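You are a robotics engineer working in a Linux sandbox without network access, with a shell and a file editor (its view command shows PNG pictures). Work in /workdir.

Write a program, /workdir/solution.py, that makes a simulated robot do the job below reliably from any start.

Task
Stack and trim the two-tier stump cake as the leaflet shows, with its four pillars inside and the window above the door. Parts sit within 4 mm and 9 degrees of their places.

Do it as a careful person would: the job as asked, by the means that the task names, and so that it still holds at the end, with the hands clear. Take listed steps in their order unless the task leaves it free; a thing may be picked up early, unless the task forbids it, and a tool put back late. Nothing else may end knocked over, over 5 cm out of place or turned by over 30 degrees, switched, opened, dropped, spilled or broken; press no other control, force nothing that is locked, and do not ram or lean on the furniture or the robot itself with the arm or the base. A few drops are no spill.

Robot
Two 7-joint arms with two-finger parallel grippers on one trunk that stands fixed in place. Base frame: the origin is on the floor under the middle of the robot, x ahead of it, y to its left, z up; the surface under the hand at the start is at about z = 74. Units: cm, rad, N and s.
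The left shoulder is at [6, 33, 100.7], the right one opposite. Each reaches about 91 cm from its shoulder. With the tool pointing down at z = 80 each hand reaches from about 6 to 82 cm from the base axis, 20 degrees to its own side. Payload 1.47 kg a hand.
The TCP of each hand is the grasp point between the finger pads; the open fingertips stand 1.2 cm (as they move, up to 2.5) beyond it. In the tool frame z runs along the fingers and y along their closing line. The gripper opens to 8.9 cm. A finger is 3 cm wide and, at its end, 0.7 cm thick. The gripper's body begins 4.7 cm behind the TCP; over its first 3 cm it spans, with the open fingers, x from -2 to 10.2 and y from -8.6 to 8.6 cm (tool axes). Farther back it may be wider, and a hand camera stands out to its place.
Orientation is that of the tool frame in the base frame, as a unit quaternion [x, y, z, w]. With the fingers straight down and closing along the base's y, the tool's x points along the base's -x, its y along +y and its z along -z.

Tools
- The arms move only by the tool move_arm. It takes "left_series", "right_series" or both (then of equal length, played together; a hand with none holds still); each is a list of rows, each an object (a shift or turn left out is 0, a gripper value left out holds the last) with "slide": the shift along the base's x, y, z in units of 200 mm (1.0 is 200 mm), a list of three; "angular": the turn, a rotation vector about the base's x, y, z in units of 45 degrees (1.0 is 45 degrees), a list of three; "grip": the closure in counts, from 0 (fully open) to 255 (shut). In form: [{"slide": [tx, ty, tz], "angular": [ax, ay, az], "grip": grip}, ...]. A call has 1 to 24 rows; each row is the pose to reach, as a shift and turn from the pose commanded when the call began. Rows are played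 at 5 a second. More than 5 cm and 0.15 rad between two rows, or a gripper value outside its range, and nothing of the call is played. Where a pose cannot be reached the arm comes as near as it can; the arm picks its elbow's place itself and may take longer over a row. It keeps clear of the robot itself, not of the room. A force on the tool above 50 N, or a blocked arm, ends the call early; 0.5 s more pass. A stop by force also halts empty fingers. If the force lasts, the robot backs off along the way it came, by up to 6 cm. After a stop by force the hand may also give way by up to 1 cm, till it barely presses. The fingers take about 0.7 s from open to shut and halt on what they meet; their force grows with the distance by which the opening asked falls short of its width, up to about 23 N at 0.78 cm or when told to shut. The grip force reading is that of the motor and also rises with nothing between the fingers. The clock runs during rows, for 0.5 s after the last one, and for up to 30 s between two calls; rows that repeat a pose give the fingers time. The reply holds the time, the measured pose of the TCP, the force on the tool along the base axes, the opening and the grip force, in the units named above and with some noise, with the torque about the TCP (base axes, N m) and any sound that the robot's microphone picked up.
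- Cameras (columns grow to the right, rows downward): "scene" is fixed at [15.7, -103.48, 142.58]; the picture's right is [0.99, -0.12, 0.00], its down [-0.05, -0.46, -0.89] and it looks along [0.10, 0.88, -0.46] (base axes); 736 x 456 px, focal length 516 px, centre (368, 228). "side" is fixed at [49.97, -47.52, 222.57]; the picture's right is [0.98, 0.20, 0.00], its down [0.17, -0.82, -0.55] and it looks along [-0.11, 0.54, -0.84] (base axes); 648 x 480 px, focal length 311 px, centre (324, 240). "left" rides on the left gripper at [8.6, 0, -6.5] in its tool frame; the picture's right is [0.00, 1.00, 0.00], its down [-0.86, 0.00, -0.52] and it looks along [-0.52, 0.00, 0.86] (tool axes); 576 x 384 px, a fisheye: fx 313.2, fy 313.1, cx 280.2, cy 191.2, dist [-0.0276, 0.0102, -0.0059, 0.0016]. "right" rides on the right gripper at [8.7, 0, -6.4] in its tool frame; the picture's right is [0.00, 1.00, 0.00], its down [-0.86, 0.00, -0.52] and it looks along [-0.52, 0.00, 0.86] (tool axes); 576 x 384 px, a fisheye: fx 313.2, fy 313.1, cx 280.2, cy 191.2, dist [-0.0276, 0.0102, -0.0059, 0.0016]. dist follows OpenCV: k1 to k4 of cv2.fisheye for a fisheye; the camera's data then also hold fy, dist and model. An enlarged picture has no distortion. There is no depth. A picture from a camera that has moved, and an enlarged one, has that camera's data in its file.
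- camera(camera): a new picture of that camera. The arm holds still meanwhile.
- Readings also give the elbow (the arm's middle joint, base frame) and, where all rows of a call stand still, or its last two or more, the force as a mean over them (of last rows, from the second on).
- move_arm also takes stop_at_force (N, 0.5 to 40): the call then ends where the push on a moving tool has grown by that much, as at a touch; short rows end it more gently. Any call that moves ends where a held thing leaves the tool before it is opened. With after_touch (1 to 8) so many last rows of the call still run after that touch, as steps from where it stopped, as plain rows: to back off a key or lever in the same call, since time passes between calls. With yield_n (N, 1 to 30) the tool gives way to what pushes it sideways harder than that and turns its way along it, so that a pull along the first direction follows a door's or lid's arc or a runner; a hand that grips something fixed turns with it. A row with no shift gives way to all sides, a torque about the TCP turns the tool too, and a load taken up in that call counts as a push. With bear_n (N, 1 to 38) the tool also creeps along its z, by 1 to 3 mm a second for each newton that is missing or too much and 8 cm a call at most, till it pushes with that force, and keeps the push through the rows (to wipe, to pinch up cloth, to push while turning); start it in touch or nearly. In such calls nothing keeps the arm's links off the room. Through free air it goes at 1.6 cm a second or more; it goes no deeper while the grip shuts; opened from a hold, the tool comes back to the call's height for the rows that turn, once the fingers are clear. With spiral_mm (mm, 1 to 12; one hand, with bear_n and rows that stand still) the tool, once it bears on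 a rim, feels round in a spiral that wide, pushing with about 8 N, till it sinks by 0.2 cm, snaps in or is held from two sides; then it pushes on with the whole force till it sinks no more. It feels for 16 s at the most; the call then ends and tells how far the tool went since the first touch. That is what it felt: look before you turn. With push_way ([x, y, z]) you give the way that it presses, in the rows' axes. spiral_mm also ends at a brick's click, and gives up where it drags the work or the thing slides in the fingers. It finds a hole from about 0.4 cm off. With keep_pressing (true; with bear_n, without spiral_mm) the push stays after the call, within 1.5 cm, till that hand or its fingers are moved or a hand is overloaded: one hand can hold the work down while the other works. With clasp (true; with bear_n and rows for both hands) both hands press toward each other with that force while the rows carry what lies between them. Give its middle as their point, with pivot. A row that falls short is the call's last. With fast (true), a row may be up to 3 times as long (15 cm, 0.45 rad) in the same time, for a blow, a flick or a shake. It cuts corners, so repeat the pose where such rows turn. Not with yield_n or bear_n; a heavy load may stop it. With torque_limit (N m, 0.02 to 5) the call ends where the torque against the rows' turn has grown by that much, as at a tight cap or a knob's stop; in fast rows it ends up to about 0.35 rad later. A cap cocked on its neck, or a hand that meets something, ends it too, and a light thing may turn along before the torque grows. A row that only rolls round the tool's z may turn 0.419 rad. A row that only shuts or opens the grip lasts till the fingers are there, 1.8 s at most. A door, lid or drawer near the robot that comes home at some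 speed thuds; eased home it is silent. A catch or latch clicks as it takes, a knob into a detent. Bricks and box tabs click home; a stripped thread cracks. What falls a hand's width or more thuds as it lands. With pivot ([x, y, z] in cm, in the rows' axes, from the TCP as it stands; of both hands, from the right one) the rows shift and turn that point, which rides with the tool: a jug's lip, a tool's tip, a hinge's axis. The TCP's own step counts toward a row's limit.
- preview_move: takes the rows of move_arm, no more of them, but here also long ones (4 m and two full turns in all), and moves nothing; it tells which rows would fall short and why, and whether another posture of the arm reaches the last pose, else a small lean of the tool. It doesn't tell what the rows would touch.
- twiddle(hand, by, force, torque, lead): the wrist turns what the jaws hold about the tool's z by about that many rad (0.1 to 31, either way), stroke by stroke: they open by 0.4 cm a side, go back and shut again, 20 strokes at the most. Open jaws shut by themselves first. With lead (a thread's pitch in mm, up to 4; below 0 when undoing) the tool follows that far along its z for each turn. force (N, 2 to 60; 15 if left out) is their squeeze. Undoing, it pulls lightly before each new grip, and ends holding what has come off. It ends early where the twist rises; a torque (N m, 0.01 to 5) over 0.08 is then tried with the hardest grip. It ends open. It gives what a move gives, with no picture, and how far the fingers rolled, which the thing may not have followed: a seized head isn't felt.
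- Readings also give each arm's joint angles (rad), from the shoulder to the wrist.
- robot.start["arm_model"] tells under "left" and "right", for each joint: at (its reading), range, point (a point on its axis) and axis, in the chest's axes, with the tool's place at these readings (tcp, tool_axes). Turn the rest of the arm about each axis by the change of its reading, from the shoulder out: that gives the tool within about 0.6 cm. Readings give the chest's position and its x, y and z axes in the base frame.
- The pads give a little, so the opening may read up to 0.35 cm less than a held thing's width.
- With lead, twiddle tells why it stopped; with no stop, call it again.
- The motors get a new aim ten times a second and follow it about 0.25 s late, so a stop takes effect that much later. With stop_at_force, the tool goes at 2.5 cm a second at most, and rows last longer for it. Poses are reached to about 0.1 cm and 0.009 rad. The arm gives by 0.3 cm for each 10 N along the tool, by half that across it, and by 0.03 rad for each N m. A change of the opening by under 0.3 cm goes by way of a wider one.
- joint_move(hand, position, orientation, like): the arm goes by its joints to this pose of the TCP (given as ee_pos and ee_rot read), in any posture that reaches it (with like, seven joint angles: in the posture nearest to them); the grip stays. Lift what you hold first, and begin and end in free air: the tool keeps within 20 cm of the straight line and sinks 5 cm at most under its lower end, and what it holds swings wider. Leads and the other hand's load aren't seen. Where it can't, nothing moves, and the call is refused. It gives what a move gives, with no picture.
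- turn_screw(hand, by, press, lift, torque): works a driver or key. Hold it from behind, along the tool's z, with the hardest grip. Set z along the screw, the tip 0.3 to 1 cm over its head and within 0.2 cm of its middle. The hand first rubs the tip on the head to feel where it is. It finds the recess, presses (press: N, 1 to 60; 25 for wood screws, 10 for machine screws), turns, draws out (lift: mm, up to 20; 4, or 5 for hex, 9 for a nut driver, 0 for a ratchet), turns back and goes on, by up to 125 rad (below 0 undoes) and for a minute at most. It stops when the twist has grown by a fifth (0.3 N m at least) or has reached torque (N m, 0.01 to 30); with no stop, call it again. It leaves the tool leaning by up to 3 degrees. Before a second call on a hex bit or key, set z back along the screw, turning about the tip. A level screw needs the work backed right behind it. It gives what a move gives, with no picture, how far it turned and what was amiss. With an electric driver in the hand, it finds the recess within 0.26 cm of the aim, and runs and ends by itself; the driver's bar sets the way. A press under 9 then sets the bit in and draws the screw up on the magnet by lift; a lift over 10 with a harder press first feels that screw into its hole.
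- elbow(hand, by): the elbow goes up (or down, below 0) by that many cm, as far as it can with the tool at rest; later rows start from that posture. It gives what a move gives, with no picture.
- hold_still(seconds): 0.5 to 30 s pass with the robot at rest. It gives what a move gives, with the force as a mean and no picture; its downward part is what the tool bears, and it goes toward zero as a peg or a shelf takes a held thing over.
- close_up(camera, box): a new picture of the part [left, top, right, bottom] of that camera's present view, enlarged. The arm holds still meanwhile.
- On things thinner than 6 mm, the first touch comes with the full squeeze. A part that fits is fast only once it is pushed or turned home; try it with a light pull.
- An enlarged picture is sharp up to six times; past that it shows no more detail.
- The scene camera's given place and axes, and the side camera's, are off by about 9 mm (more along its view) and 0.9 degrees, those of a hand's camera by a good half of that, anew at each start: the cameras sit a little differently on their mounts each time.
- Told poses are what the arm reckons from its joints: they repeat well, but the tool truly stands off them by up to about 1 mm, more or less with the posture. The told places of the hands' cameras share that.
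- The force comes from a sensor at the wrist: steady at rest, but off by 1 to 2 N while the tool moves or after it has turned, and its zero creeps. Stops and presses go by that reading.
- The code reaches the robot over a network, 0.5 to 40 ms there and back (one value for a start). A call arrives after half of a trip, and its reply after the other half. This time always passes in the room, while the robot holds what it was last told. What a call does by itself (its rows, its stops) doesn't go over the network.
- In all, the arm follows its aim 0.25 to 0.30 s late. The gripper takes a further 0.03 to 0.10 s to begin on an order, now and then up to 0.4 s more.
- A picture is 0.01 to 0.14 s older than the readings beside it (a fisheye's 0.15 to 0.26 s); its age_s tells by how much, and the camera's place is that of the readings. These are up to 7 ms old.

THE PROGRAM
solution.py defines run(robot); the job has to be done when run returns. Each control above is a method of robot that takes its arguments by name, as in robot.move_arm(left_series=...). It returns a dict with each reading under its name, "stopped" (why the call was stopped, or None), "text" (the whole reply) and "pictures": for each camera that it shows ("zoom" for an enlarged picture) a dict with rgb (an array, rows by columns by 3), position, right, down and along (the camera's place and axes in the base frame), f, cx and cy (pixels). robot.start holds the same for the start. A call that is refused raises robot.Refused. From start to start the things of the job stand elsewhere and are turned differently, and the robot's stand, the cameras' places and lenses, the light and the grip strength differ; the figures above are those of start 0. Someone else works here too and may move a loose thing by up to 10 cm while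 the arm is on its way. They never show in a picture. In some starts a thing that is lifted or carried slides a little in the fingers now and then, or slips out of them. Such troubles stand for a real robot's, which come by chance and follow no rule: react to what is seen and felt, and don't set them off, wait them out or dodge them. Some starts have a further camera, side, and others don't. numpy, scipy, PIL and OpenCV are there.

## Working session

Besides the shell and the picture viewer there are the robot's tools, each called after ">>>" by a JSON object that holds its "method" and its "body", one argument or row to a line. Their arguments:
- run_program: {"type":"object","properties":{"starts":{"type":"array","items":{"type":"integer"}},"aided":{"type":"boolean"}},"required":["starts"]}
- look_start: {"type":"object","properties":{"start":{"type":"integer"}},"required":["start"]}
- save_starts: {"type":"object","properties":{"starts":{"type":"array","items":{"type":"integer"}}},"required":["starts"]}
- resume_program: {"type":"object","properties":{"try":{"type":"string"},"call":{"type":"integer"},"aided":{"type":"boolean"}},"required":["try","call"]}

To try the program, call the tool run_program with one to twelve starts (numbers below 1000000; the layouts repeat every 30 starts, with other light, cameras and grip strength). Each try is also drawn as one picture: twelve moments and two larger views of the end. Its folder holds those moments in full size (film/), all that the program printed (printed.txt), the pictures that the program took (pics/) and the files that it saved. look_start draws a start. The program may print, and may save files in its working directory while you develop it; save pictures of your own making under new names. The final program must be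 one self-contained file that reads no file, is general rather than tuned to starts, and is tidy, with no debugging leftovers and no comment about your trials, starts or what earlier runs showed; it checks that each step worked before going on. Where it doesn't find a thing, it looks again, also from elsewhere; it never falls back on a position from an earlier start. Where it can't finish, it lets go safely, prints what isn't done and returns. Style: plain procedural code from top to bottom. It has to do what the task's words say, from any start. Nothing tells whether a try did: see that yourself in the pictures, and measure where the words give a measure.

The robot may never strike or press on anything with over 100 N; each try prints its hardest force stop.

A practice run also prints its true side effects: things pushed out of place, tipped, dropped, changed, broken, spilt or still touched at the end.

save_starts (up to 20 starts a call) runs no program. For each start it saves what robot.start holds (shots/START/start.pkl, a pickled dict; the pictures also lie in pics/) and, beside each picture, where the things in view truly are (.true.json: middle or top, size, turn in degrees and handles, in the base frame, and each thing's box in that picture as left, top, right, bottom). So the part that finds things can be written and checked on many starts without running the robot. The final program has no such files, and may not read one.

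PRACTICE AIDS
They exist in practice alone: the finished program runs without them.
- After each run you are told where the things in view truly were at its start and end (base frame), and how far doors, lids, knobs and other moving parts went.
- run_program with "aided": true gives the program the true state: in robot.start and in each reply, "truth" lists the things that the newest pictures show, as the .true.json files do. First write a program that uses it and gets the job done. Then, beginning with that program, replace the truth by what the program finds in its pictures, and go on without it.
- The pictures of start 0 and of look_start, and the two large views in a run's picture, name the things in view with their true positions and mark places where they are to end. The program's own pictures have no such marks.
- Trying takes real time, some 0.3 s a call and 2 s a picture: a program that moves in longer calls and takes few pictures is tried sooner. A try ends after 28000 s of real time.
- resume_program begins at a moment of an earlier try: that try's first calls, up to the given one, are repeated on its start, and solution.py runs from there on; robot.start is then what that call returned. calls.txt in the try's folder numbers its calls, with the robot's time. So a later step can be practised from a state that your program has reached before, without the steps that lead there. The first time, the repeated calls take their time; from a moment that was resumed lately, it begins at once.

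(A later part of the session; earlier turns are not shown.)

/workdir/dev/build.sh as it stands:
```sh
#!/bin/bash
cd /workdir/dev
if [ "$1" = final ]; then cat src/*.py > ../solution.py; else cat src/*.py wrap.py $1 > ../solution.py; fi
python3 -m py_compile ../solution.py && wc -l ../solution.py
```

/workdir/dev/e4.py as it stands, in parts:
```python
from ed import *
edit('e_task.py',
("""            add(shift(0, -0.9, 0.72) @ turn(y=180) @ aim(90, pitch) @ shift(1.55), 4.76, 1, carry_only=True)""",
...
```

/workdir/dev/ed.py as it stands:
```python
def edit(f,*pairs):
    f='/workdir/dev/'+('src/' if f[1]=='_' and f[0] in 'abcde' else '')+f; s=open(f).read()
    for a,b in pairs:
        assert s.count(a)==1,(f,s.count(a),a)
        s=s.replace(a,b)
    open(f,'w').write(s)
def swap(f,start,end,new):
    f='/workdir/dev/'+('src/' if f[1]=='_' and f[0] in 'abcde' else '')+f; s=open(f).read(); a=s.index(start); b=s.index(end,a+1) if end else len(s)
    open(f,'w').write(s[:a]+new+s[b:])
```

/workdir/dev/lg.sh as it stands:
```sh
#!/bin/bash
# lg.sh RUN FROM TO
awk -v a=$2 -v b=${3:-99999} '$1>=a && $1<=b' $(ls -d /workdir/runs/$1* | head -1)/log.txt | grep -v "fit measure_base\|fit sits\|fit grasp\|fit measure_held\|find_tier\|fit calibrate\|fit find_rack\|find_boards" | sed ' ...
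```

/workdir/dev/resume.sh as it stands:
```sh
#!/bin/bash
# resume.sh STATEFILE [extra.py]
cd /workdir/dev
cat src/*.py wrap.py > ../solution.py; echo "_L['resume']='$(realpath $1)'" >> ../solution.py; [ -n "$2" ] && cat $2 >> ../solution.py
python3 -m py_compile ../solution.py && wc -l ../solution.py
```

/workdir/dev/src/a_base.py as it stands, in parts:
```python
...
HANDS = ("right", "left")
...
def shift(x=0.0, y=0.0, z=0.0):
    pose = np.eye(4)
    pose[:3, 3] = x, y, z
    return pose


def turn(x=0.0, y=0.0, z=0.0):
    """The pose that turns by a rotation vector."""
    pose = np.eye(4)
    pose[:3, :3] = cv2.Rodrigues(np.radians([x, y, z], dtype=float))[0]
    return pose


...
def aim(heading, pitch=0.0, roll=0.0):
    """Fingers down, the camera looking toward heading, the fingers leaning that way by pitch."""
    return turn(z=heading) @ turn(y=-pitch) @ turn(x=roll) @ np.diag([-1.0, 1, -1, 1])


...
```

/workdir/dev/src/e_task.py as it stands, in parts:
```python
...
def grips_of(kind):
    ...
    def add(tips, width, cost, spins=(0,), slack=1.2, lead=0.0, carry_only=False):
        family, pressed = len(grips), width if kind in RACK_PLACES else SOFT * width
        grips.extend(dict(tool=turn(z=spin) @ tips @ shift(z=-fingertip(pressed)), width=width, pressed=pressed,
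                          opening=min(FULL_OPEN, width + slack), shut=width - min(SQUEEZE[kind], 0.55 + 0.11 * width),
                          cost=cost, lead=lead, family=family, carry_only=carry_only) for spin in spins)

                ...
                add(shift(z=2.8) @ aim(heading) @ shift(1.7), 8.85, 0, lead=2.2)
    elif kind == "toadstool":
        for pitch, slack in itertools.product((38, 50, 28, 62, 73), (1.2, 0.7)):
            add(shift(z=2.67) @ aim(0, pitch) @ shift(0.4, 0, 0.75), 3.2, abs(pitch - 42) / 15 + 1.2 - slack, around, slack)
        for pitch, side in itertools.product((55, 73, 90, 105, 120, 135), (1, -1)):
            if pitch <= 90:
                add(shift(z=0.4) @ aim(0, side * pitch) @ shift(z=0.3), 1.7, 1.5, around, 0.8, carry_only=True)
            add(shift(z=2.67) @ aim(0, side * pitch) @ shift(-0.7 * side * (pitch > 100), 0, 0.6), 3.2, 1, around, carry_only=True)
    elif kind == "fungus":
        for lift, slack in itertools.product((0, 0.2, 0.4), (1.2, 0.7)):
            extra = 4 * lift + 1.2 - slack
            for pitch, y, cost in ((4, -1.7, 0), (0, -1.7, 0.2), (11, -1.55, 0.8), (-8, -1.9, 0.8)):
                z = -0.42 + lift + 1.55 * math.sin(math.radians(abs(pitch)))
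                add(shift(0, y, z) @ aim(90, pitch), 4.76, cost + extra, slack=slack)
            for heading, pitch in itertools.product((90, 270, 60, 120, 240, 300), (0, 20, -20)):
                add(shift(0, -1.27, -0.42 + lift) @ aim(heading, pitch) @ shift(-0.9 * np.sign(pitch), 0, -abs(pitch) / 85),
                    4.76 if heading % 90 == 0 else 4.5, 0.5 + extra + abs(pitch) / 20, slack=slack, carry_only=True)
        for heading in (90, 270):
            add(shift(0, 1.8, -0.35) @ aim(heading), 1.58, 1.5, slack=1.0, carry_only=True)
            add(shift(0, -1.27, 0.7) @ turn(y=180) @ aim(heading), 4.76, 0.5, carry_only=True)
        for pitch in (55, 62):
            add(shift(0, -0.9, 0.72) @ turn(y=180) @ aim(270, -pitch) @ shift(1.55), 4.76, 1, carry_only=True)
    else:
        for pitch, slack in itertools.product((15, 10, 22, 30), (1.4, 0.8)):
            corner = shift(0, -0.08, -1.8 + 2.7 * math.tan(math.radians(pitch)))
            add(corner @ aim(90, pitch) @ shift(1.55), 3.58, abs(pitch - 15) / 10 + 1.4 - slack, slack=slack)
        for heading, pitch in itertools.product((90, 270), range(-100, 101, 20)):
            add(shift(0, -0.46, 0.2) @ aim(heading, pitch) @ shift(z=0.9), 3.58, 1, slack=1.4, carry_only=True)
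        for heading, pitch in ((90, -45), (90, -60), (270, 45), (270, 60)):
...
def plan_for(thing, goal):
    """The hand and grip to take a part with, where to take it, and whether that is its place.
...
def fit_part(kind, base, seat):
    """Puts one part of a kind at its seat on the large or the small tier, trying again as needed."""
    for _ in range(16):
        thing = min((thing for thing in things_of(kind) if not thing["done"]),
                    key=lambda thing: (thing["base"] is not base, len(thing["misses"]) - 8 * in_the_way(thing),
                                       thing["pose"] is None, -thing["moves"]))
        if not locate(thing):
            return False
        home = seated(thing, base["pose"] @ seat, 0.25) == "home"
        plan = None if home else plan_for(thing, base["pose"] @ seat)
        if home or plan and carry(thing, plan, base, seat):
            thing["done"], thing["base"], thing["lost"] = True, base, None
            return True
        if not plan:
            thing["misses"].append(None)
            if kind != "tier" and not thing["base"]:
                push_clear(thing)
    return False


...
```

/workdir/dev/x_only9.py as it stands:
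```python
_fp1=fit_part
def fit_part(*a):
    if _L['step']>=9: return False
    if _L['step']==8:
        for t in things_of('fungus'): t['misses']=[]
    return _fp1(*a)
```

View /workdir/pics/m1.png

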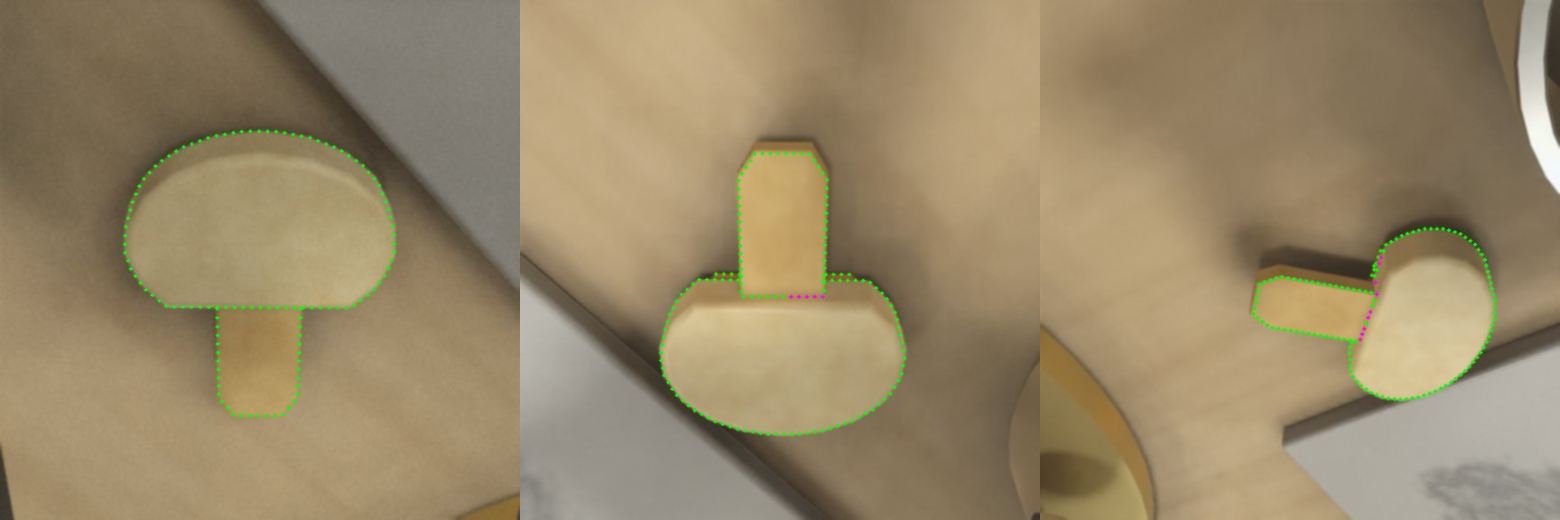

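```bash
cd /workdir/dev; cat > e5.py <<'EOF'
from ed import *
edit('e_task.py',
("""            for heading, pitch in itertools.product((90, 270, 60, 120, 240, 300), (0, 20, -20)):
                add(shift(0, -1.27, -0.42 + lift) @ aim(heading, pitch) @ shift(-0.9 * np.sign(pitch), 0, -abs(pitch) / 85),
                    4.76 if heading % 90 == 0 else 4.5, 0.5 + extra + abs(pitch) / 20, slack=slack, carry_only=True)
        for heading in (90, 270):
            add(shift(0, 1.8, -0.35) @ aim(heading), 1.58, 1.5, slack=1.0, carry_only=True)
            add(shift(0, -1.27, 0.7) @ turn(y=180) @ aim(heading), 4.76, 0.5, carry_only=True)
""","""            for side, heading, pitch in itertools.product(sides, (90, 270, 60, 120, 240, 300), (0, 20, -20)):
                add(side @ shift(0, -1.27, lift) @ aim(heading, pitch) @ shift(-0.9 * np.sign(pitch), 0, -abs(pitch) / 85),
                    4.76 if heading % 90 == 0 else 4.5, 0.5 + extra + abs(pitch) / 20, slack=slack, carry_only=True)
        for side, heading in itertools.product(sides, (90, 270)):
            add(side @ shift(0, 1.8, 0.07) @ aim(heading), 1.58, 1.5, slack=1.0, carry_only=True)
"""),
("""    elif kind == "fungus":
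        for lift, slack""","""    elif kind == "fungus":
        sides = (shift(z=-0.42), turn(y=180) @ shift(z=-0.55))
        for lift, slack"""),
("""        plan = None if home else plan_for(thing, base["pose"] @ seat)
""","""        stuck = not thing["base"] and sum(miss in HANDS for miss in thing["misses"]) > 2
        plan = None if home or stuck else plan_for(thing, base["pose"] @ seat)
"""),
("""            thing["misses"].append(None)
""","""            thing["misses"] = [None] * (len(thing["misses"]) + 1)
"""))
EOF
python3 e5.py; ./resume.sh ../runs/017_start9/state_0603.pkl x_only9.py
```

```text
1883 ../solution.py
```

>>> {"method": "resume_program", "body": {
  "try": "017_start9",
  "call": 603,
  "aided": true
}}

```text
start 9: the program ran to its end; ended at 1299 s after 118 calls; force stops 0; side effects: none; picture: runs/019_start9/film.png
truly, at the start (base frame, cm): large stump tier middle [59.0, 9.9, 79.1], turned -96.0 degrees; cake pillar middle [63.5, 50.8, 79.1], turned -86.0 degrees; cake pillar middle [63.9, 45.6, 79.1], turned -86.0 degrees; cake pillar middle [64.2, 40.4, 79.1], turned -86.0 degrees; cake pillar middle [64.6, 35.2, 79.1], turned -86.0 degrees; small stump tier middle [60.0, -20.3, 80.6], turned -72.0 degrees; beeswax candle middle [58.2, 45.6, 78.2], turned -86.0 degrees; beeswax candle middle [58.5, 41.6, 78.2], turned -86.0 degrees; beeswax candle middle [58.8, 37.6, 78.2], turned -86.0 degrees; marzipan toadstool middle [70.3, 27.4, 75.0], turned 94.0 degrees; marzipan toadstool middle [75.0, 43.0, 75.0], turned -108.0 degrees; marzipan shelf fungus middle [46.1, -38.3, 74.7], turned -41.0 degrees; marzipan shelf fungus middle [38.8, 4.9, 74.7], turned -88.0 degrees; marzipan shelf fungus middle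 [57.3, -36.9, 74.7], turned 178.0 degrees; marzipan fairy door middle [39.7, 15.9, 76.6], turned -176.0 degrees; marble door board middle [48.2, 35.0, 74.4], turned -90.0 degrees
truly, at the end (base frame, cm): large stump tier middle [59.0, 9.9, 79.1], turned -96.0 degrees; small stump tier middle [61.0, 9.7, 87.0], turned -96.0 degrees; beeswax candle middle [58.2, 45.6, 78.2], turned -86.0 degrees; beeswax candle middle [58.5, 41.6, 78.2], turned -86.0 degrees; beeswax candle middle [58.8, 37.6, 78.2], turned -86.0 degrees; marzipan toadstool middle [70.3, 27.4, 75.0], turned 94.0 degrees; marzipan toadstool middle [75.0, 43.0, 75.0], turned -108.0 degrees; marzipan shelf fungus middle [53.0, 17.3, 80.4], turned -141.0 degrees; marzipan shelf fungus middle [51.6, 3.9, 81.0], turned -51.0 degrees; marzipan shelf fungus middle [54.5, 1.5, 78.2], turned -28.0 degrees; marzipan fairy door middle [44.7, 23.7, 75.8], turned 122.0 degrees; marble door board middle [48.2, 35.0, 74.4], turned -90.0 degrees
Not done: toadstool, toadstool, candle, candle, candle
calls 118 sim 1299 real 212 robot 157 flags 2 ['plan_for -> left fam242 c13.4 final False w2.6 pick [57.07, ', 'plan_for -> left fam245 c12.4 final False w6.0 pick [40.46, ']
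```

```bash
cd /workdir/dev; ./lg.sh 019_start9 30 400 | cut -c1-160 | head -70
```

```text
 34 1123 recognise -> upturned [55.85, -11.12, 74.91] h137.4 t179.8 0.85 n2
 34 1123 plan_for -> left fam242 c13.4 final False w2.6 pick [57.07, -9.78, 76.92] h-132.6 t179.8 put [43.31, 1.85, 76.88] h-135.0 t180.0
 41 1163 grasp -> True open 1.53 gf 15.5 at [55.85, -11.13, 74.92] h137.4 t179.8 ERR [0.07, 0.08, 0.07] yaw 137/137 tilt 180/180
 43 1165 set_down [42.04, 0.58, 74.86] h135.0 t180.0
 46 1170 measure_held -> True ERR [0.1, 0.14, 0.03] yaw 135/135 tilt 180/180
 48 1175 stop touch 2.5 [43.35, 1.79, 76.96] F [0.1, 0.1, 0.1]
 60 1193 recognise -> upturned [42.05, 0.54, 74.9] h134.8 t179.6 0.82 n2
 60 1193 plan_for -> left fam245 c12.4 final False w6.0 pick [40.46, -1.03, 76.62] h45.2 t117.6 put [47.13, 49.66, 78.37] h45.0 t136.0
 74 1225 grasp -> True open 4.49 gf 13.0 at [42.03, 0.48, 74.89] h135.0 t179.6 ERR [0.05, 0.09, 0.04] yaw 135/135 tilt 180/180
 76 1228 set_down [45.51, 48.05, 76.72] h135.0 t74.0
 81 1239 measure_held -> True ERR [-0.04, 0.12, -0.02] yaw 135/136 tilt 75/74
 83 1244 stop touch 2.5 [47.2, 49.64, 78.46] F [0.2, 0.1, 0.4]
 91 1254 recognise -> fungus [47.25, 49.76, 74.58] h135.5 t0.1 0.98 n2
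 91 1254 plan_for -> left fam0 c1.9 final True w6.0 pick [48.55, 51.09, 76.58] h45.5 t176.1 put [51.99, 18.63, 82.37] h128.9 t176.0
 99 1267 grasp -> True open 4.49 gf 12.6 at [47.21, 49.68, 74.59] h135.6 t0.0 ERR [-0.0, 0.07, 0.04] yaw 136/135 tilt 0/0
 105 1278 measure_base -> True ERR [-0.06, 0.16, 0.04] yaw -96/-96 tilt 0/0
 108 1282 measure_held -> True ERR [-0.04, 0.24, 0.14] yaw -141/-141 tilt 2/1
 110 1287 feel_in -> in at [-0.04, -2.15, 0.03, -0.2, 0.2, -0.0]
 112 1291 stop touch 3 [51.64, 19.15, 82.34] F [-0.4, 0.7, -0.2]
 112 1291 push_home -> True end [-0.03, -0.12, 0.03, 0.1, -0.2, 0.1]
 115 1294 sits -> home [-0.05, -0.09, -0.07, 2.4, -0.2, 0.2] ERR [0.06, 0.14, 0.05] yaw -141/-141 tilt 2/3
```

```bash
cd /workdir/dev; cp -r src old/src_0530; ./build.sh
```

```text
1876 ../solution.py
```

>>> {"method": "run_program", "body": {
  "starts": [30,31,32,33,34,40,41,42,43,44,45,46],
  "aided": true
}}

```text
start 30: the program ran to its end; ended at 808 s after 491 calls; force stops 0; side effects: none; picture: runs/020_start30/film.png
truly, at the start (base frame, cm): large stump tier middle [54.8, 4.3, 79.1], turned -176.0 degrees; cake pillar middle [68.6, 39.9, 79.1], turned -83.0 degrees; cake pillar middle [69.3, 34.7, 79.1], turned -83.0 degrees; cake pillar middle [69.9, 29.5, 79.1], turned -83.0 degrees; cake pillar middle [70.6, 24.4, 79.1], turned -83.0 degrees; small stump tier middle [66.3, -20.3, 80.6], turned -86.0 degrees; beeswax candle middle [63.7, 34.4, 78.2], turned -83.0 degrees; beeswax candle middle [64.2, 30.4, 78.2], turned -83.0 degrees; beeswax candle middle [64.7, 26.4, 78.2], turned -83.0 degrees; marzipan toadstool middle [67.6, 49.9, 75.0], turned 49.0 degrees; marzipan toadstool middle [49.7, 40.0, 75.0], turned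 96.0 degrees; marzipan shelf fungus middle [62.4, -35.2, 74.7], turned 160.0 degrees; marzipan shelf fungus middle [52.6, -18.0, 75.5], turned -52.0 degrees; marzipan shelf fungus middle [42.4, -40.2, 74.7], turned -146.0 degrees; marzipan fairy door middle [51.0, 23.1, 77.0], turned 69.0 degrees; marble marzipan board middle [48.6, -26.4, 74.4], turned -82.0 degrees
truly, at the end (base frame, cm): large stump tier middle [54.8, 4.3, 79.1], turned -176.0 degrees; cake pillar middle [57.1, 0.3, 79.8], turned -106.0 degrees; cake pillar middle [53.0, 0.1, 79.8], turned 156.0 degrees; cake pillar middle [56.8, 4.5, 79.8], turned 169.0 degrees; cake pillar middle [52.7, 4.2, 79.8], turned -11.0 degrees; small stump tier middle [55.0, 2.3, 87.0], turned -175.0 degrees; beeswax candle middle [54.9, 3.6, 92.4], turned 34.0 degrees; beeswax candle middle [57.4, 2.1, 92.4], turned -55.0 degrees; beeswax candle middle [52.6, 1.6, 92.4], turned -1.0 degrees; marzipan toadstool middle [59.6, 10.2, 85.1], turned 22.0 degrees; marzipan toadstool middle [49.4, 9.6, 85.1], turned -83.0 degrees; marzipan shelf fungus middle [45.8, 7.2, 78.2], turned -108.0 degrees; marzipan shelf fungus middle [60.9, 11.5, 80.4], turned 139.0 degrees; marzipan shelf fungus middle [47.6, 10.4, 81.0], turned -131.0 degrees; marzipan fairy door middle [54.1, 13.6, 77.8], turned -176.0 degrees
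The cake is stacked and trimmed.
calls 491 sim 808 real 1083 robot 1007 flags 0 []

start 31: the program ran to its end; ended at 844 s after 522 calls; force stops 0; side effects: none; picture: runs/020_start31/film.png
truly, at the start (base frame, cm): large stump tier middle [46.5, -5.0, 79.1], turned -92.0 degrees; cake pillar middle [59.3, 31.3, 79.1], turned -88.0 degrees; cake pillar middle [59.5, 26.1, 79.1], turned -88.0 degrees; cake pillar middle [59.6, 20.9, 79.1], turned -88.0 degrees; cake pillar middle [59.7, 15.7, 79.1], turned -88.0 degrees; small stump tier middle [50.9, -36.1, 80.6], turned -88.0 degrees; beeswax candle middle [53.9, 26.3, 78.2], turned -88.0 degrees; beeswax candle middle [54.0, 22.3, 78.2], turned -88.0 degrees; beeswax candle middle [54.1, 18.3, 78.2], turned -88.0 degrees; marzipan toadstool middle [30.6, 14.4, 75.0], turned -157.0 degrees; marzipan toadstool middle [45.9, 37.7, 75.0], turned 122.0 degrees; marzipan shelf fungus middle [35.5, -32.6, 75.5], turned 176.0 degrees; marzipan shelf fungus middle [27.9, -41.0, 74.7], turned -78.0 degrees; marzipan shelf fungus middle [38.4, -51.8, 74.7], turned -147.0 degrees; marzipan fairy door middle [40.7, 29.1, 76.6], turned -159.0 degrees; marble marzipan board middle [39.1, -32.4, 74.4], turned -91.0 degrees
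truly, at the end (base frame, cm): large stump tier middle [46.5, -5.0, 79.1], turned -92.0 degrees; cake pillar middle [50.7, -3.1, 79.8], turned -137.0 degrees; cake pillar middle [50.6, -7.2, 79.8], turned -106.0 degrees; cake pillar middle [46.5, -2.9, 79.8], turned -61.0 degrees; cake pillar middle [46.3, -7.1, 79.8], turned -88.0 degrees; small stump tier middle [48.5, -5.1, 87.0], turned -92.0 degrees; beeswax candle middle [47.2, -5.1, 92.4], turned -77.0 degrees; beeswax candle middle [49.0, -2.7, 92.4], turned -153.0 degrees; beeswax candle middle [48.9, -7.6, 92.4], turned -122.0 degrees; marzipan toadstool middle [40.6, -9.9, 85.1], turned -165.0 degrees; marzipan toadstool middle [41.1, 0.4, 85.1], turned 103.0 degrees; marzipan shelf fungus middle [42.6, -13.7, 78.2], turned -25.0 degrees; marzipan shelf fungus middle [40.1, 2.0, 80.4], turned -137.0 degrees; marzipan shelf fungus middle [39.5, -11.5, 81.0], turned -47.0 degrees; marzipan fairy door middle [37.2, -4.7, 77.8], turned -92.0 degrees; marble marzipan board middle [39.1, -32.4, 74.4], turned -91.0 degrees
The cake is stacked and trimmed.
calls 522 sim 844 real 1112 robot 1035 flags 1 ['plan_for -> right fam17 c4.2 final False w5.7 pick [26.62, -']

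start 32: the program ran to its end; ended at 942 s after 591 calls; force stops 0; side effects: none; picture: runs/020_start32/film.png
truly, at the start (base frame, cm): large stump tier middle [59.9, 4.0, 79.1], turned -91.0 degrees; cake pillar middle [64.4, 40.1, 79.1], turned -93.0 degrees; cake pillar middle [64.2, 34.9, 79.1], turned -93.0 degrees; cake pillar middle [64.0, 29.7, 79.1], turned -93.0 degrees; cake pillar middle [63.7, 24.5, 79.1], turned -93.0 degrees; small stump tier middle [65.3, -22.1, 80.6], turned -69.0 degrees; beeswax candle middle [58.6, 35.5, 78.2], turned -93.0 degrees; beeswax candle middle [58.4, 31.5, 78.2], turned -93.0 degrees; beeswax candle middle [58.3, 27.6, 78.2], turned -93.0 degrees; marzipan toadstool middle [47.6, 29.7, 75.8], turned 166.0 degrees; marzipan toadstool middle [71.5, 33.8, 75.0], turned 11.0 degrees; marzipan shelf fungus middle [46.7, -37.0, 75.2], turned 96.0 degrees; marzipan shelf fungus middle [47.5, -29.6, 75.7], turned -110.0 degrees; marzipan shelf fungus middle [59.1, -36.5, 75.3], turned 47.0 degrees; marzipan fairy door middle [40.2, 13.2, 76.6], turned 60.0 degrees; marble door board middle [46.8, 33.8, 74.4], turned -70.0 degrees
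truly, at the end (base frame, cm): large stump tier middle [59.9, 3.9, 79.1], turned -91.0 degrees; cake pillar middle [64.1, 6.0, 79.8], turned 104.0 degrees; cake pillar middle [64.1, 1.8, 79.8], turned 104.0 degrees; cake pillar middle [59.9, 6.1, 79.8], turned -136.0 degrees; cake pillar middle [59.8, 1.9, 79.8], turned -135.0 degrees; small stump tier middle [62.1, 4.0, 87.0], turned -91.0 degrees; beeswax candle middle [60.7, 4.0, 92.4], turned 90.0 degrees; beeswax candle middle [62.5, 6.3, 92.4], turned -151.0 degrees; beeswax candle middle [62.4, 1.5, 92.4], turned -106.0 degrees; marzipan toadstool middle [54.2, -1.1, 85.1], turned 150.0 degrees; marzipan toadstool middle [54.5, 9.2, 85.1], turned 28.0 degrees; marzipan shelf fungus middle [53.1, -2.7, 81.0], turned -46.0 degrees; marzipan shelf fungus middle [53.3, 10.8, 80.4], turned -136.0 degrees; marzipan shelf fungus middle [56.3, -4.8, 78.2], turned -23.0 degrees; marzipan fairy door middle [50.6, 4.1, 77.8], turned -90.0 degrees; marble door board middle [46.8, 33.8, 74.4], turned -70.0 degrees
The cake is stacked and trimmed.
calls 591 sim 942 real 1330 robot 1256 flags 2 ['plan_for -> right fam24 c2.7 final False w5.0 pick [40.6, 13', 'feel_in -> FAILED']

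start 33: the program ran to its end; ended at 963 s after 559 calls; force stops 0; side effects: none; picture: runs/020_start33/film.png
truly, at the start (base frame, cm): large stump tier middle [52.7, -10.0, 79.1], turned -90.0 degrees; cake pillar middle [61.8, 27.5, 79.1], turned -84.0 degrees; cake pillar middle [62.4, 22.4, 79.1], turned -84.0 degrees; cake pillar middle [63.0, 17.2, 79.1], turned -84.0 degrees; cake pillar middle [63.5, 12.0, 79.1], turned -84.0 degrees; small stump tier middle [61.5, -38.8, 80.6], turned -97.0 degrees; beeswax candle middle [56.8, 22.1, 78.2], turned -84.0 degrees; beeswax candle middle [57.2, 18.1, 78.2], turned -84.0 degrees; beeswax candle middle [57.7, 14.2, 78.2], turned -84.0 degrees; marzipan toadstool middle [63.1, 6.1, 75.0], turned 100.0 degrees; marzipan toadstool middle [43.8, 24.6, 75.5], turned 91.0 degrees; marzipan shelf fungus middle [33.6, -28.0, 74.7], turned -105.0 degrees; marzipan shelf fungus middle [44.4, -28.2, 75.5], turned 168.0 degrees; marzipan shelf fungus middle [46.9, -58.7, 74.7], turned -165.0 degrees; marzipan fairy door middle [38.5, 21.7, 77.4], turned 26.0 degrees; marble marzipan board middle [42.2, -38.5, 74.4], turned -90.0 degrees
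truly, at the end (base frame, cm): large stump tier middle [52.7, -10.0, 79.1], turned -90.0 degrees; cake pillar middle [56.8, -7.8, 79.8], turned -17.0 degrees; cake pillar middle [56.9, -12.1, 79.8], turned -16.0 degrees; cake pillar middle [52.6, -7.9, 79.8], turned -150.0 degrees; cake pillar middle [52.6, -12.0, 79.8], turned -30.0 degrees; small stump tier middle [54.7, -9.9, 87.0], turned -90.0 degrees; beeswax candle middle [53.3, -9.8, 92.4], turned -74.0 degrees; beeswax candle middle [55.2, -7.5, 92.4], turned -103.0 degrees; beeswax candle middle [55.1, -12.3, 92.4], turned 17.0 degrees; marzipan toadstool middle [47.0, -15.1, 85.1], turned 81.0 degrees; marzipan toadstool middle [47.3, -4.8, 85.1], turned 123.0 degrees; marzipan shelf fungus middle [46.0, -3.3, 80.4], turned -135.0 degrees; marzipan shelf fungus middle [46.0, -16.7, 81.0], turned -45.0 degrees; marzipan shelf fungus middle [49.1, -18.8, 78.2], turned -22.0 degrees; marzipan fairy door middle [43.4, -10.0, 77.8], turned -90.0 degrees; marble marzipan board middle [42.2, -38.5, 74.4], turned -90.0 degrees
The cake is stacked and trimmed.
calls 559 sim 963 real 1329 robot 1182 flags 3 ['plan_for -> NONE', 'plan_for -> NONE', 'plan_for -> left fam384 c6.9 final False w2.5 pick [61.08, 4']

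start 34: the program ran to its end; ended at 859 s after 545 calls; force stops 0; side effects: none; picture: runs/020_start34/film.png
truly, at the start (base frame, cm): large stump tier middle [52.0, -0.1, 79.1], turned -89.0 degrees; cake pillar middle [63.2, 40.9, 79.1], turned -88.0 degrees; cake pillar middle [63.4, 35.7, 79.1], turned -88.0 degrees; cake pillar middle [63.6, 30.5, 79.1], turned -88.0 degrees; cake pillar middle [63.8, 25.3, 79.1], turned -88.0 degrees; small stump tier middle [61.6, -31.9, 80.6], turned -111.0 degrees; beeswax candle middle [57.8, 35.9, 78.2], turned -88.0 degrees; beeswax candle middle [57.9, 31.9, 78.2], turned -88.0 degrees; beeswax candle middle [58.1, 27.9, 78.2], turned -88.0 degrees; marzipan toadstool middle [35.6, 28.8, 75.0], turned 47.0 degrees; marzipan toadstool middle [49.1, 18.5, 75.0], turned 178.0 degrees; marzipan shelf fungus middle [33.0, -9.4, 74.7], turned 39.0 degrees; marzipan shelf fungus middle [58.1, -17.8, 74.7], turned -90.0 degrees; marzipan shelf fungus middle [47.9, -45.7, 74.7], turned 179.0 degrees; marzipan fairy door middle [47.7, 37.6, 76.6], turned -144.0 degrees; marble door board middle [43.8, 27.4, 74.4], turned -115.0 degrees
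truly, at the end (base frame, cm): large stump tier middle [52.0, -0.1, 79.1], turned -89.0 degrees; cake pillar middle [56.1, 2.1, 79.8], turned -117.0 degrees; cake pillar middle [56.1, -2.2, 79.8], turned -148.0 degrees; cake pillar middle [51.9, 2.0, 79.8], turned -100.0 degrees; cake pillar middle [51.9, -2.2, 79.8], turned -82.0 degrees; small stump tier middle [54.1, -0.1, 87.0], turned -88.0 degrees; beeswax candle middle [52.7, -0.1, 92.4], turned 47.0 degrees; beeswax candle middle [54.4, 2.3, 92.4], turned 93.0 degrees; beeswax candle middle [54.6, -2.5, 92.4], turned -23.0 degrees; marzipan toadstool middle [46.4, -5.2, 85.1], turned 112.0 degrees; marzipan toadstool middle [46.4, 5.0, 85.1], turned 105.0 degrees; marzipan shelf fungus middle [48.6, -8.9, 78.2], turned -21.0 degrees; marzipan shelf fungus middle [45.5, -7.0, 81.0], turned -44.0 degrees; marzipan shelf fungus middle [45.1, 6.5, 80.4], turned -134.0 degrees; marzipan fairy door middle [42.7, -0.2, 77.8], turned -90.0 degrees; marble marzipan board middle [42.2, -28.5, 74.4], turned -90.0 degrees
The cake is stacked and trimmed.
calls 545 sim 859 real 1156 robot 1069 flags 2 ['grasp -> False open 6.01 gf 0.0 at [47.89, -45.76, 74.67] h1', 'inspect -> FALSE']

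start 40: the program ran to its end; ended at 789 s after 502 calls; force stops 0; side effects: none; picture: runs/020_start40/film.png
truly, at the start (base frame, cm): large stump tier middle [47.4, 4.5, 79.1], turned -89.0 degrees; cake pillar middle [53.2, 41.9, 79.1], turned -84.0 degrees; cake pillar middle [53.7, 36.7, 79.1], turned -84.0 degrees; cake pillar middle [54.3, 31.5, 79.1], turned -84.0 degrees; cake pillar middle [54.8, 26.3, 79.1], turned -84.0 degrees; small stump tier middle [53.9, -18.8, 80.6], turned -77.0 degrees; beeswax candle middle [48.1, 36.5, 78.2], turned -84.0 degrees; beeswax candle middle [48.5, 32.5, 78.2], turned -84.0 degrees; beeswax candle middle [48.9, 28.6, 78.2], turned -84.0 degrees; marzipan toadstool middle [33.9, 42.1, 75.0], turned -129.0 degrees; marzipan toadstool middle [62.6, 34.9, 75.0], turned -163.0 degrees; marzipan shelf fungus middle [29.0, 0.0, 74.7], turned 27.0 degrees; marzipan shelf fungus middle [29.4, -12.0, 75.1], turned -166.0 degrees; marzipan shelf fungus middle [36.3, -29.5, 75.5], turned 44.0 degrees; marzipan fairy door middle [32.4, 22.6, 76.6], turned 85.0 degrees; pillar block middle [51.2, 33.8, 75.4], turned -84.0 degrees
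truly, at the end (base frame, cm): large stump tier middle [47.4, 4.5, 79.1], turned -89.0 degrees; cake pillar middle [51.4, 6.8, 79.8], turned -116.0 degrees; cake pillar middle [51.5, 2.5, 79.8], turned -162.0 degrees; cake pillar middle [47.2, 6.7, 79.8], turned -165.0 degrees; cake pillar middle [47.3, 2.5, 79.8], turned -158.0 degrees; small stump tier middle [49.4, 4.6, 87.0], turned -88.0 degrees; beeswax candle middle [48.0, 4.6, 92.4], turned -119.0 degrees; beeswax candle middle [49.7, 7.0, 92.4], turned -147.0 degrees; beeswax candle middle [49.9, 2.2, 92.4], turned 107.0 degrees; marzipan toadstool middle [41.8, -0.7, 85.1], turned 88.0 degrees; marzipan toadstool middle [41.7, 9.7, 85.1], turned -16.0 degrees; marzipan shelf fungus middle [40.8, -2.4, 81.0], turned -44.0 degrees; marzipan shelf fungus middle [40.5, 11.1, 80.4], turned -134.0 degrees; marzipan shelf fungus middle [43.9, -4.3, 78.2], turned -21.0 degrees; marzipan fairy door middle [38.0, 4.4, 77.8], turned -89.0 degrees; marble door board middle [38.2, 30.0, 74.4], turned -90.0 degrees
The cake is stacked and trimmed.
calls 502 sim 789 real 1075 robot 992 flags 0 []

start 41: the program ran to its end; ended at 877 s after 556 calls; force stops 0; side effects: none; picture: runs/020_start41/film.png
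truly, at the start (base frame, cm): large stump tier middle [58.4, 6.2, 79.1], turned -88.0 degrees; cake pillar middle [65.8, 41.5, 79.1], turned -90.0 degrees; cake pillar middle [65.8, 36.3, 79.1], turned -90.0 degrees; cake pillar middle [65.9, 31.1, 79.1], turned -90.0 degrees; cake pillar middle [65.9, 25.9, 79.1], turned -90.0 degrees; small stump tier middle [64.5, -18.2, 80.6], turned -72.0 degrees; beeswax candle middle [60.2, 36.7, 78.2], turned -90.0 degrees; beeswax candle middle [60.2, 32.7, 78.2], turned -90.0 degrees; beeswax candle middle [60.3, 28.7, 78.2], turned -90.0 degrees; marzipan toadstool middle [39.2, 26.9, 75.0], turned -145.0 degrees; marzipan toadstool middle [78.0, 31.1, 75.0], turned 96.0 degrees; marzipan shelf fungus middle [39.0, 15.8, 74.7], turned -40.0 degrees; marzipan shelf fungus middle [41.9, -41.6, 74.7], turned 71.0 degrees; marzipan shelf fungus middle [46.7, -26.8, 75.5], turned -20.0 degrees; marzipan fairy door middle [48.4, 40.8, 76.6], turned 84.0 degrees; marble marzipan board middle [47.9, -23.1, 74.4], turned -85.0 degrees
truly, at the end (base frame, cm): large stump tier middle [58.4, 6.2, 79.1], turned -88.0 degrees; cake pillar middle [62.4, 8.4, 79.8], turned -119.0 degrees; cake pillar middle [62.6, 4.3, 79.8], turned -161.0 degrees; cake pillar middle [58.3, 8.3, 79.8], turned -164.0 degrees; cake pillar middle [58.4, 4.1, 79.8], turned -89.0 degrees; small stump tier middle [60.4, 6.2, 87.0], turned -87.0 degrees; beeswax candle middle [59.1, 6.1, 92.4], turned -177.0 degrees; beeswax candle middle [60.7, 8.6, 92.4], turned 31.0 degrees; beeswax candle middle [60.9, 3.9, 92.4], turned 33.0 degrees; marzipan toadstool middle [52.8, 0.9, 85.1], turned 153.0 degrees; marzipan toadstool middle [52.7, 11.2, 85.1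], turned 106.0 degrees; marzipan shelf fungus middle [51.9, -0.8, 81.0], turned -43.0 degrees; marzipan shelf fungus middle [55.1, -2.7, 78.2], turned -21.0 degrees; marzipan shelf fungus middle [51.4, 12.7, 80.4], turned -133.0 degrees; marzipan fairy door middle [49.1, 6.0, 77.8], turned -88.0 degrees
The cake is stacked and trimmed.
calls 556 sim 877 real 1163 robot 1084 flags 2 ['sits -> FALSE partly [0.01, -0.35, -0.01, -0.2, -0.5, -1.2] ', 'plan_for -> left fam480 c4.9 final False w2.5 pick [76.84, 3']

start 42: the program ran to its end; ended at 944 s after 567 calls; force stops 0; side effects: none; picture: runs/020_start42/film.png
truly, at the start (base frame, cm): large stump tier middle [42.4, -9.3, 79.1], turned 174.0 degrees; cake pillar middle [61.0, 26.3, 79.1], turned -90.0 degrees; cake pillar middle [61.0, 21.1, 79.1], turned -90.0 degrees; cake pillar middle [61.0, 15.9, 79.1], turned -90.0 degrees; cake pillar middle [61.0, 10.7, 79.1], turned -90.0 degrees; small stump tier middle [57.1, -32.0, 80.6], turned -91.0 degrees; beeswax candle middle [55.4, 21.5, 78.2], turned -90.0 degrees; beeswax candle middle [55.4, 17.5, 78.2], turned -90.0 degrees; beeswax candle middle [55.4, 13.5, 78.2], turned -90.0 degrees; marzipan toadstool middle [63.0, -5.5, 75.0], turned 23.0 degrees; marzipan toadstool middle [62.3, 36.1, 75.0], turned 120.0 degrees; marzipan shelf fungus middle [64.8, -45.9, 74.7], turned -58.0 degrees; marzipan shelf fungus middle [52.9, -44.9, 74.7], turned 150.0 degrees; marzipan shelf fungus middle [36.2, -33.0, 75.4], turned -51.0 degrees; marzipan fairy door middle [40.9, 22.3, 77.0], turned 134.0 degrees; pastry ring middle [57.1, -32.0, 76.0], turned -91.0 degrees
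truly, at the end (base frame, cm): large stump tier middle [42.4, -9.3, 79.1], turned 174.0 degrees; cake pillar middle [44.0, -13.7, 79.8], turned -73.0 degrees; cake pillar middle [40.0, -13.2, 79.8], turned -28.0 degrees; cake pillar middle [44.5, -9.4, 79.8], turned -1.0 degrees; cake pillar middle [40.4, -9.0, 79.8], turned -98.0 degrees; small stump tier middle [42.2, -11.4, 87.0], turned 173.0 degrees; beeswax candle middle [42.3, -10.0, 92.4], turned 96.0 degrees; beeswax candle middle [44.6, -12.1, 92.4], turned 112.0 degrees; beeswax candle middle [39.8, -11.5, 92.4], turned 98.0 degrees; marzipan toadstool middle [38.0, -3.0, 85.1], turned -29.0 degrees; marzipan toadstool middle [48.1, -4.3, 85.1], turned 32.0 degrees; marzipan shelf fungus middle [36.5, -1.9, 81.0], turned -141.0 degrees; marzipan shelf fungus middle [34.1, -4.6, 78.2], turned -119.0 degrees; marzipan shelf fungus middle [49.8, -3.4, 80.4], turned 129.0 degrees; marzipan fairy door middle [43.4, 0.0, 77.8], turned 174.0 degrees; marble marzipan board middle [42.2, -38.5, 74.4], turned -90.0 degrees
The cake is stacked and trimmed.
calls 567 sim 944 real 1333 robot 1254 flags 1 ['feel_in -> FAILED']

start 43: the program ran to its end; ended at 818 s after 510 calls; force stops 0; side effects: none; picture: runs/020_start43/film.png
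truly, at the start (base frame, cm): large stump tier middle [53.8, -3.7, 79.1], turned -88.0 degrees; cake pillar middle [60.4, 31.2, 79.1], turned -85.0 degrees; cake pillar middle [60.9, 26.0, 79.1], turned -85.0 degrees; cake pillar middle [61.3, 20.8, 79.1], turned -85.0 degrees; cake pillar middle [61.7, 15.6, 79.1], turned -85.0 degrees; small stump tier middle [58.6, -35.7, 80.6], turned -107.0 degrees; beeswax candle middle [55.2, 25.9, 78.2], turned -85.0 degrees; beeswax candle middle [55.6, 22.0, 78.2], turned -85.0 degrees; beeswax candle middle [55.9, 18.0, 78.2], turned -85.0 degrees; marzipan toadstool middle [35.3, 11.1, 75.0], turned 64.0 degrees; marzipan toadstool middle [34.1, -5.2, 75.0], turned 51.0 degrees; marzipan shelf fungus middle [47.7, -23.2, 75.5], turned -58.0 degrees; marzipan shelf fungus middle [36.0, -46.1, 75.3], turned -167.0 degrees; marzipan shelf fungus middle [34.3, -17.8, 74.7], turned -84.0 degrees; marzipan fairy door middle [40.1, 31.5, 76.6], turned -155.0 degrees; marble marzipan board middle [42.2, -33.5, 74.4], turned -90.0 degrees
truly, at the end (base frame, cm): large stump tier middle [53.8, -3.7, 79.1], turned -88.0 degrees; cake pillar middle [57.8, -1.5, 79.8], turned -103.0 degrees; cake pillar middle [58.0, -5.6, 79.8], turned -13.0 degrees; cake pillar middle [53.6, -1.7, 79.8], turned -106.0 degrees; cake pillar middle [53.8, -5.8, 79.8], turned -84.0 degrees; small stump tier middle [55.8, -3.6, 87.0], turned -88.0 degrees; beeswax candle middle [54.4, -3.7, 92.4], turned 2.0 degrees; beeswax candle middle [56.1, -1.2, 92.4], turned 32.0 degrees; beeswax candle middle [56.3, -6.0, 92.4], turned -103.0 degrees; marzipan toadstool middle [48.2, 1.3, 85.1], turned 93.0 degrees; marzipan toadstool middle [48.3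, -8.8, 85.1], turned 151.0 degrees; marzipan shelf fungus middle [50.5, -12.6, 78.2], turned -20.0 degrees; marzipan shelf fungus middle [47.3, -10.6, 81.0], turned -43.0 degrees; marzipan shelf fungus middle [46.9, 2.9, 80.4], turned -133.0 degrees; marzipan fairy door middle [44.5, -4.0, 77.8], turned -88.0 degrees; marble marzipan board middle [42.2, -33.5, 74.4], turned -90.0 degrees
The cake is stacked and trimmed.
calls 510 sim 818 real 1089 robot 1008 flags 0 []

start 44: the program ran to its end; ended at 1054 s after 616 calls; force stops 0; side effects: none; picture: runs/020_start44/film.png
truly, at the start (base frame, cm): large stump tier middle [62.7, 5.0, 79.1], turned -90.0 degrees; cake pillar middle [70.3, 40.8, 79.1], turned -89.0 degrees; cake pillar middle [70.4, 35.6, 79.1], turned -89.0 degrees; cake pillar middle [70.5, 30.4, 79.1], turned -89.0 degrees; cake pillar middle [70.5, 25.2, 79.1], turned -89.0 degrees; small stump tier middle [70.6, -19.5, 80.6], turned -86.0 degrees; beeswax candle middle [64.8, 36.0, 78.2], turned -89.0 degrees; beeswax candle middle [64.8, 32.0, 78.2], turned -89.0 degrees; beeswax candle middle [64.9, 28.0, 78.2], turned -89.0 degrees; marzipan toadstool middle [86.1, 31.9, 75.0], turned 62.0 degrees; marzipan toadstool middle [52.5, 35.9, 75.8], turned 76.0 degrees; marzipan shelf fungus middle [47.3, -13.6, 75.5], turned -108.0 degrees; marzipan shelf fungus middle [44.5, 15.6, 74.7], turned 81.0 degrees; marzipan shelf fungus middle [43.7, -25.4, 74.7], turned -31.0 degrees; marzipan fairy door middle [57.0, 22.9, 77.0], turned 87.0 degrees; marble door board middle [54.6, 30.5, 74.4], turned -104.0 degrees
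truly, at the end (base frame, cm): large stump tier middle [62.7, 5.0, 79.1], turned -90.0 degrees; cake pillar middle [66.8, 7.2, 79.8], turned 1.0 degrees; cake pillar middle [66.8, 2.9, 79.8], turned 2.0 degrees; cake pillar middle [62.6, 7.2, 79.8], turned -119.0 degrees; cake pillar middle [62.6, 2.9, 79.8], turned -118.0 degrees; small stump tier middle [64.8, 5.0, 87.0], turned -90.0 degrees; beeswax candle middle [63.3, 4.9, 92.4], turned 14.0 degrees; beeswax candle middle [65.2, 7.3, 92.4], turned -4.0 degrees; beeswax candle middle [65.2, 2.6, 92.4], turned -114.0 degrees; marzipan toadstool middle [57.2, 10.3, 85.1], turned 60.0 degrees; marzipan toadstool middle [56.9, 0.0, 85.1], turned 106.0 degrees; marzipan shelf fungus middle [55.9, -1.7, 81.0], turned -45.0 degrees; marzipan shelf fungus middle [59.0, -3.7, 78.2], turned -23.0 degrees; marzipan shelf fungus middle [56.0, 11.8, 80.4], turned -135.0 degrees; marzipan fairy door middle [53.4, 5.0, 77.8], turned -90.0 degrees
The cake is stacked and trimmed.
calls 616 sim 1054 real 1381 robot 1287 flags 3 ['plan_for -> left fam41 c4.9 final False w2.2 pick [57.11, 21', 'plan_for -> left fam19 c0.7 final False w5.7 pick [45.53, 15', 'plan_for -> left fam528 c5.6 final False w4.4 pick [87.04, 3']

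start 45: the program ran to its end; ended at 1073 s after 670 calls; force stops 0; side effects: none; picture: runs/020_start45/film.png
truly, at the start (base frame, cm): large stump tier middle [46.4, 5.5, 79.1], turned -85.0 degrees; cake pillar middle [55.1, 45.1, 79.1], turned -97.0 degrees; cake pillar middle [54.4, 40.0, 79.1], turned -97.0 degrees; cake pillar middle [53.8, 34.8, 79.1], turned -97.0 degrees; cake pillar middle [53.1, 29.6, 79.1], turned -97.0 degrees; small stump tier middle [56.0, -18.9, 80.6], turned -83.0 degrees; beeswax candle middle [48.9, 41.1, 78.2], turned -97.0 degrees; beeswax candle middle [48.4, 37.1, 78.2], turned -97.0 degrees; beeswax candle middle [47.9, 33.2, 78.2], turned -97.0 degrees; marzipan toadstool middle [27.5, 27.1, 75.0], turned -149.0 degrees; marzipan toadstool middle [67.7, 39.2, 75.0], turned -18.0 degrees; marzipan shelf fungus middle [43.3, -19.5, 75.3], turned -164.0 degrees; marzipan shelf fungus middle [30.1, -17.9, 75.0], turned 111.0 degrees; marzipan shelf fungus middle [37.8, -33.8, 75.5], turned 145.0 degrees; marzipan fairy door middle [36.5, 37.7, 77.4], turned -51.0 degrees; marble door board middle [37.6, 33.7, 74.4], turned -87.0 degrees
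truly, at the end (base frame, cm): large stump tier middle [46.4, 5.5, 79.1], turned -85.0 degrees; cake pillar middle [50.3, 7.9, 79.8], turned -144.0 degrees; cake pillar middle [50.6, 3.7, 79.8], turned -100.0 degrees; cake pillar middle [46.1, 7.6, 79.8], turned -98.0 degrees; cake pillar middle [46.5, 3.4, 79.8], turned -59.0 degrees; small stump tier middle [48.3, 5.6, 87.0], turned -85.0 degrees; beeswax candle middle [46.9, 5.4, 92.4], turned -145.0 degrees; beeswax candle middle [48.6, 8.0, 92.4], turned -82.0 degrees; beeswax candle middle [49.0, 3.2, 92.4], turned -10.0 degrees; marzipan toadstool middle [41.1, -0.1, 85.1], turned 65.0 degrees; marzipan toadstool middle [40.5, 10.1, 85.1], turned 122.0 degrees; marzipan shelf fungus middle [40.2, -1.8, 81.0], turned -40.0 degrees; marzipan shelf fungus middle [39.2, 11.6, 80.4], turned -130.0 degrees; marzipan shelf fungus middle [43.6, -3.6, 78.2], turned -17.0 degrees; marzipan fairy door middle [37.1, 4.7, 77.8], turned -85.0 degrees; marble door board middle [37.6, 33.7, 74.4], turned -87.0 degrees
The cake is stacked and trimmed.
calls 670 sim 1073 real 1428 robot 1295 flags 10 ['glide -> FALSE', 'free_move -> FAILED right to [40.85, 8.81, 97.85] h-90.0 t17', 'measure_base -> False ERR [-0.05, 0.04, -0.0] yaw -85/-85 ti', 'insert -> FALSE']

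start 46: the program ran to its end; ended at 916 s after 573 calls; force stops 0; side effects: none; picture: runs/020_start46/film.png
truly, at the start (base frame, cm): large stump tier middle [59.8, 8.6, 79.1], turned -88.0 degrees; cake pillar middle [65.5, 47.4, 79.1], turned -93.0 degrees; cake pillar middle [65.3, 42.2, 79.1], turned -93.0 degrees; cake pillar middle [65.0, 37.0, 79.1], turned -93.0 degrees; cake pillar middle [64.8, 31.8, 79.1], turned -93.0 degrees; small stump tier middle [63.9, -22.5, 80.6], turned -112.0 degrees; beeswax candle middle [59.7, 42.9, 78.2], turned -93.0 degrees; beeswax candle middle [59.5, 38.9, 78.2], turned -93.0 degrees; beeswax candle middle [59.3, 34.9, 78.2], turned -93.0 degrees; marzipan toadstool middle [79.1, 38.1, 75.0], turned 112.0 degrees; marzipan toadstool middle [41.2, 23.6, 75.0], turned 87.0 degrees; marzipan shelf fungus middle [42.4, -36.1, 74.7], turned 29.0 degrees; marzipan shelf fungus middle [43.8, -22.5, 75.5], turned 25.0 degrees; marzipan shelf fungus middle [39.0, 0.7, 74.7], turned 127.0 degrees; marzipan fairy door middle [47.7, 34.1, 77.4], turned -153.0 degrees; marble marzipan board middle [49.1, -23.1, 74.4], turned -92.0 degrees
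truly, at the end (base frame, cm): large stump tier middle [59.8, 8.6, 79.1], turned -88.0 degrees; cake pillar middle [63.9, 10.8, 79.8], turned -118.0 degrees; cake pillar middle [64.0, 6.7, 79.8], turned 76.0 degrees; cake pillar middle [59.7, 10.7, 79.8], turned -114.0 degrees; cake pillar middle [59.8, 6.6, 79.8], turned -85.0 degrees; small stump tier middle [61.9, 8.8, 87.0], turned -88.0 degrees; beeswax candle middle [60.6, 8.7, 92.4], turned 1.0 degrees; beeswax candle middle [62.3, 11.2, 92.4], turned 30.0 degrees; beeswax candle middle [62.4, 6.5, 92.4], turned 78.0 degrees; marzipan toadstool middle [54.1, 13.6, 85.1], turned 74.0 degrees; marzipan toadstool middle [54.3, 3.3, 85.1], turned 152.0 degrees; marzipan shelf fungus middle [56.6, -0.3, 78.2], turned -20.0 degrees; marzipan shelf fungus middle [52.9, 15.1, 80.4], turned -133.0 degrees; marzipan shelf fungus middle [53.4, 1.7, 81.0], turned -43.0 degrees; marzipan fairy door middle [50.5, 8.2, 77.8], turned -87.0 degrees; marble door board middle [48.0, 38.5, 74.4], turned -102.0 degrees
The cake is stacked and trimmed.
calls 573 sim 916 real 1239 robot 1158 flags 2 ['sits -> FALSE partly [0.04, -0.41, -0.14, 2.7, 0.0, -1.1] ER', 'plan_for -> left fam504 c6.4 final False w4.4 pick [80.08, 3']
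```

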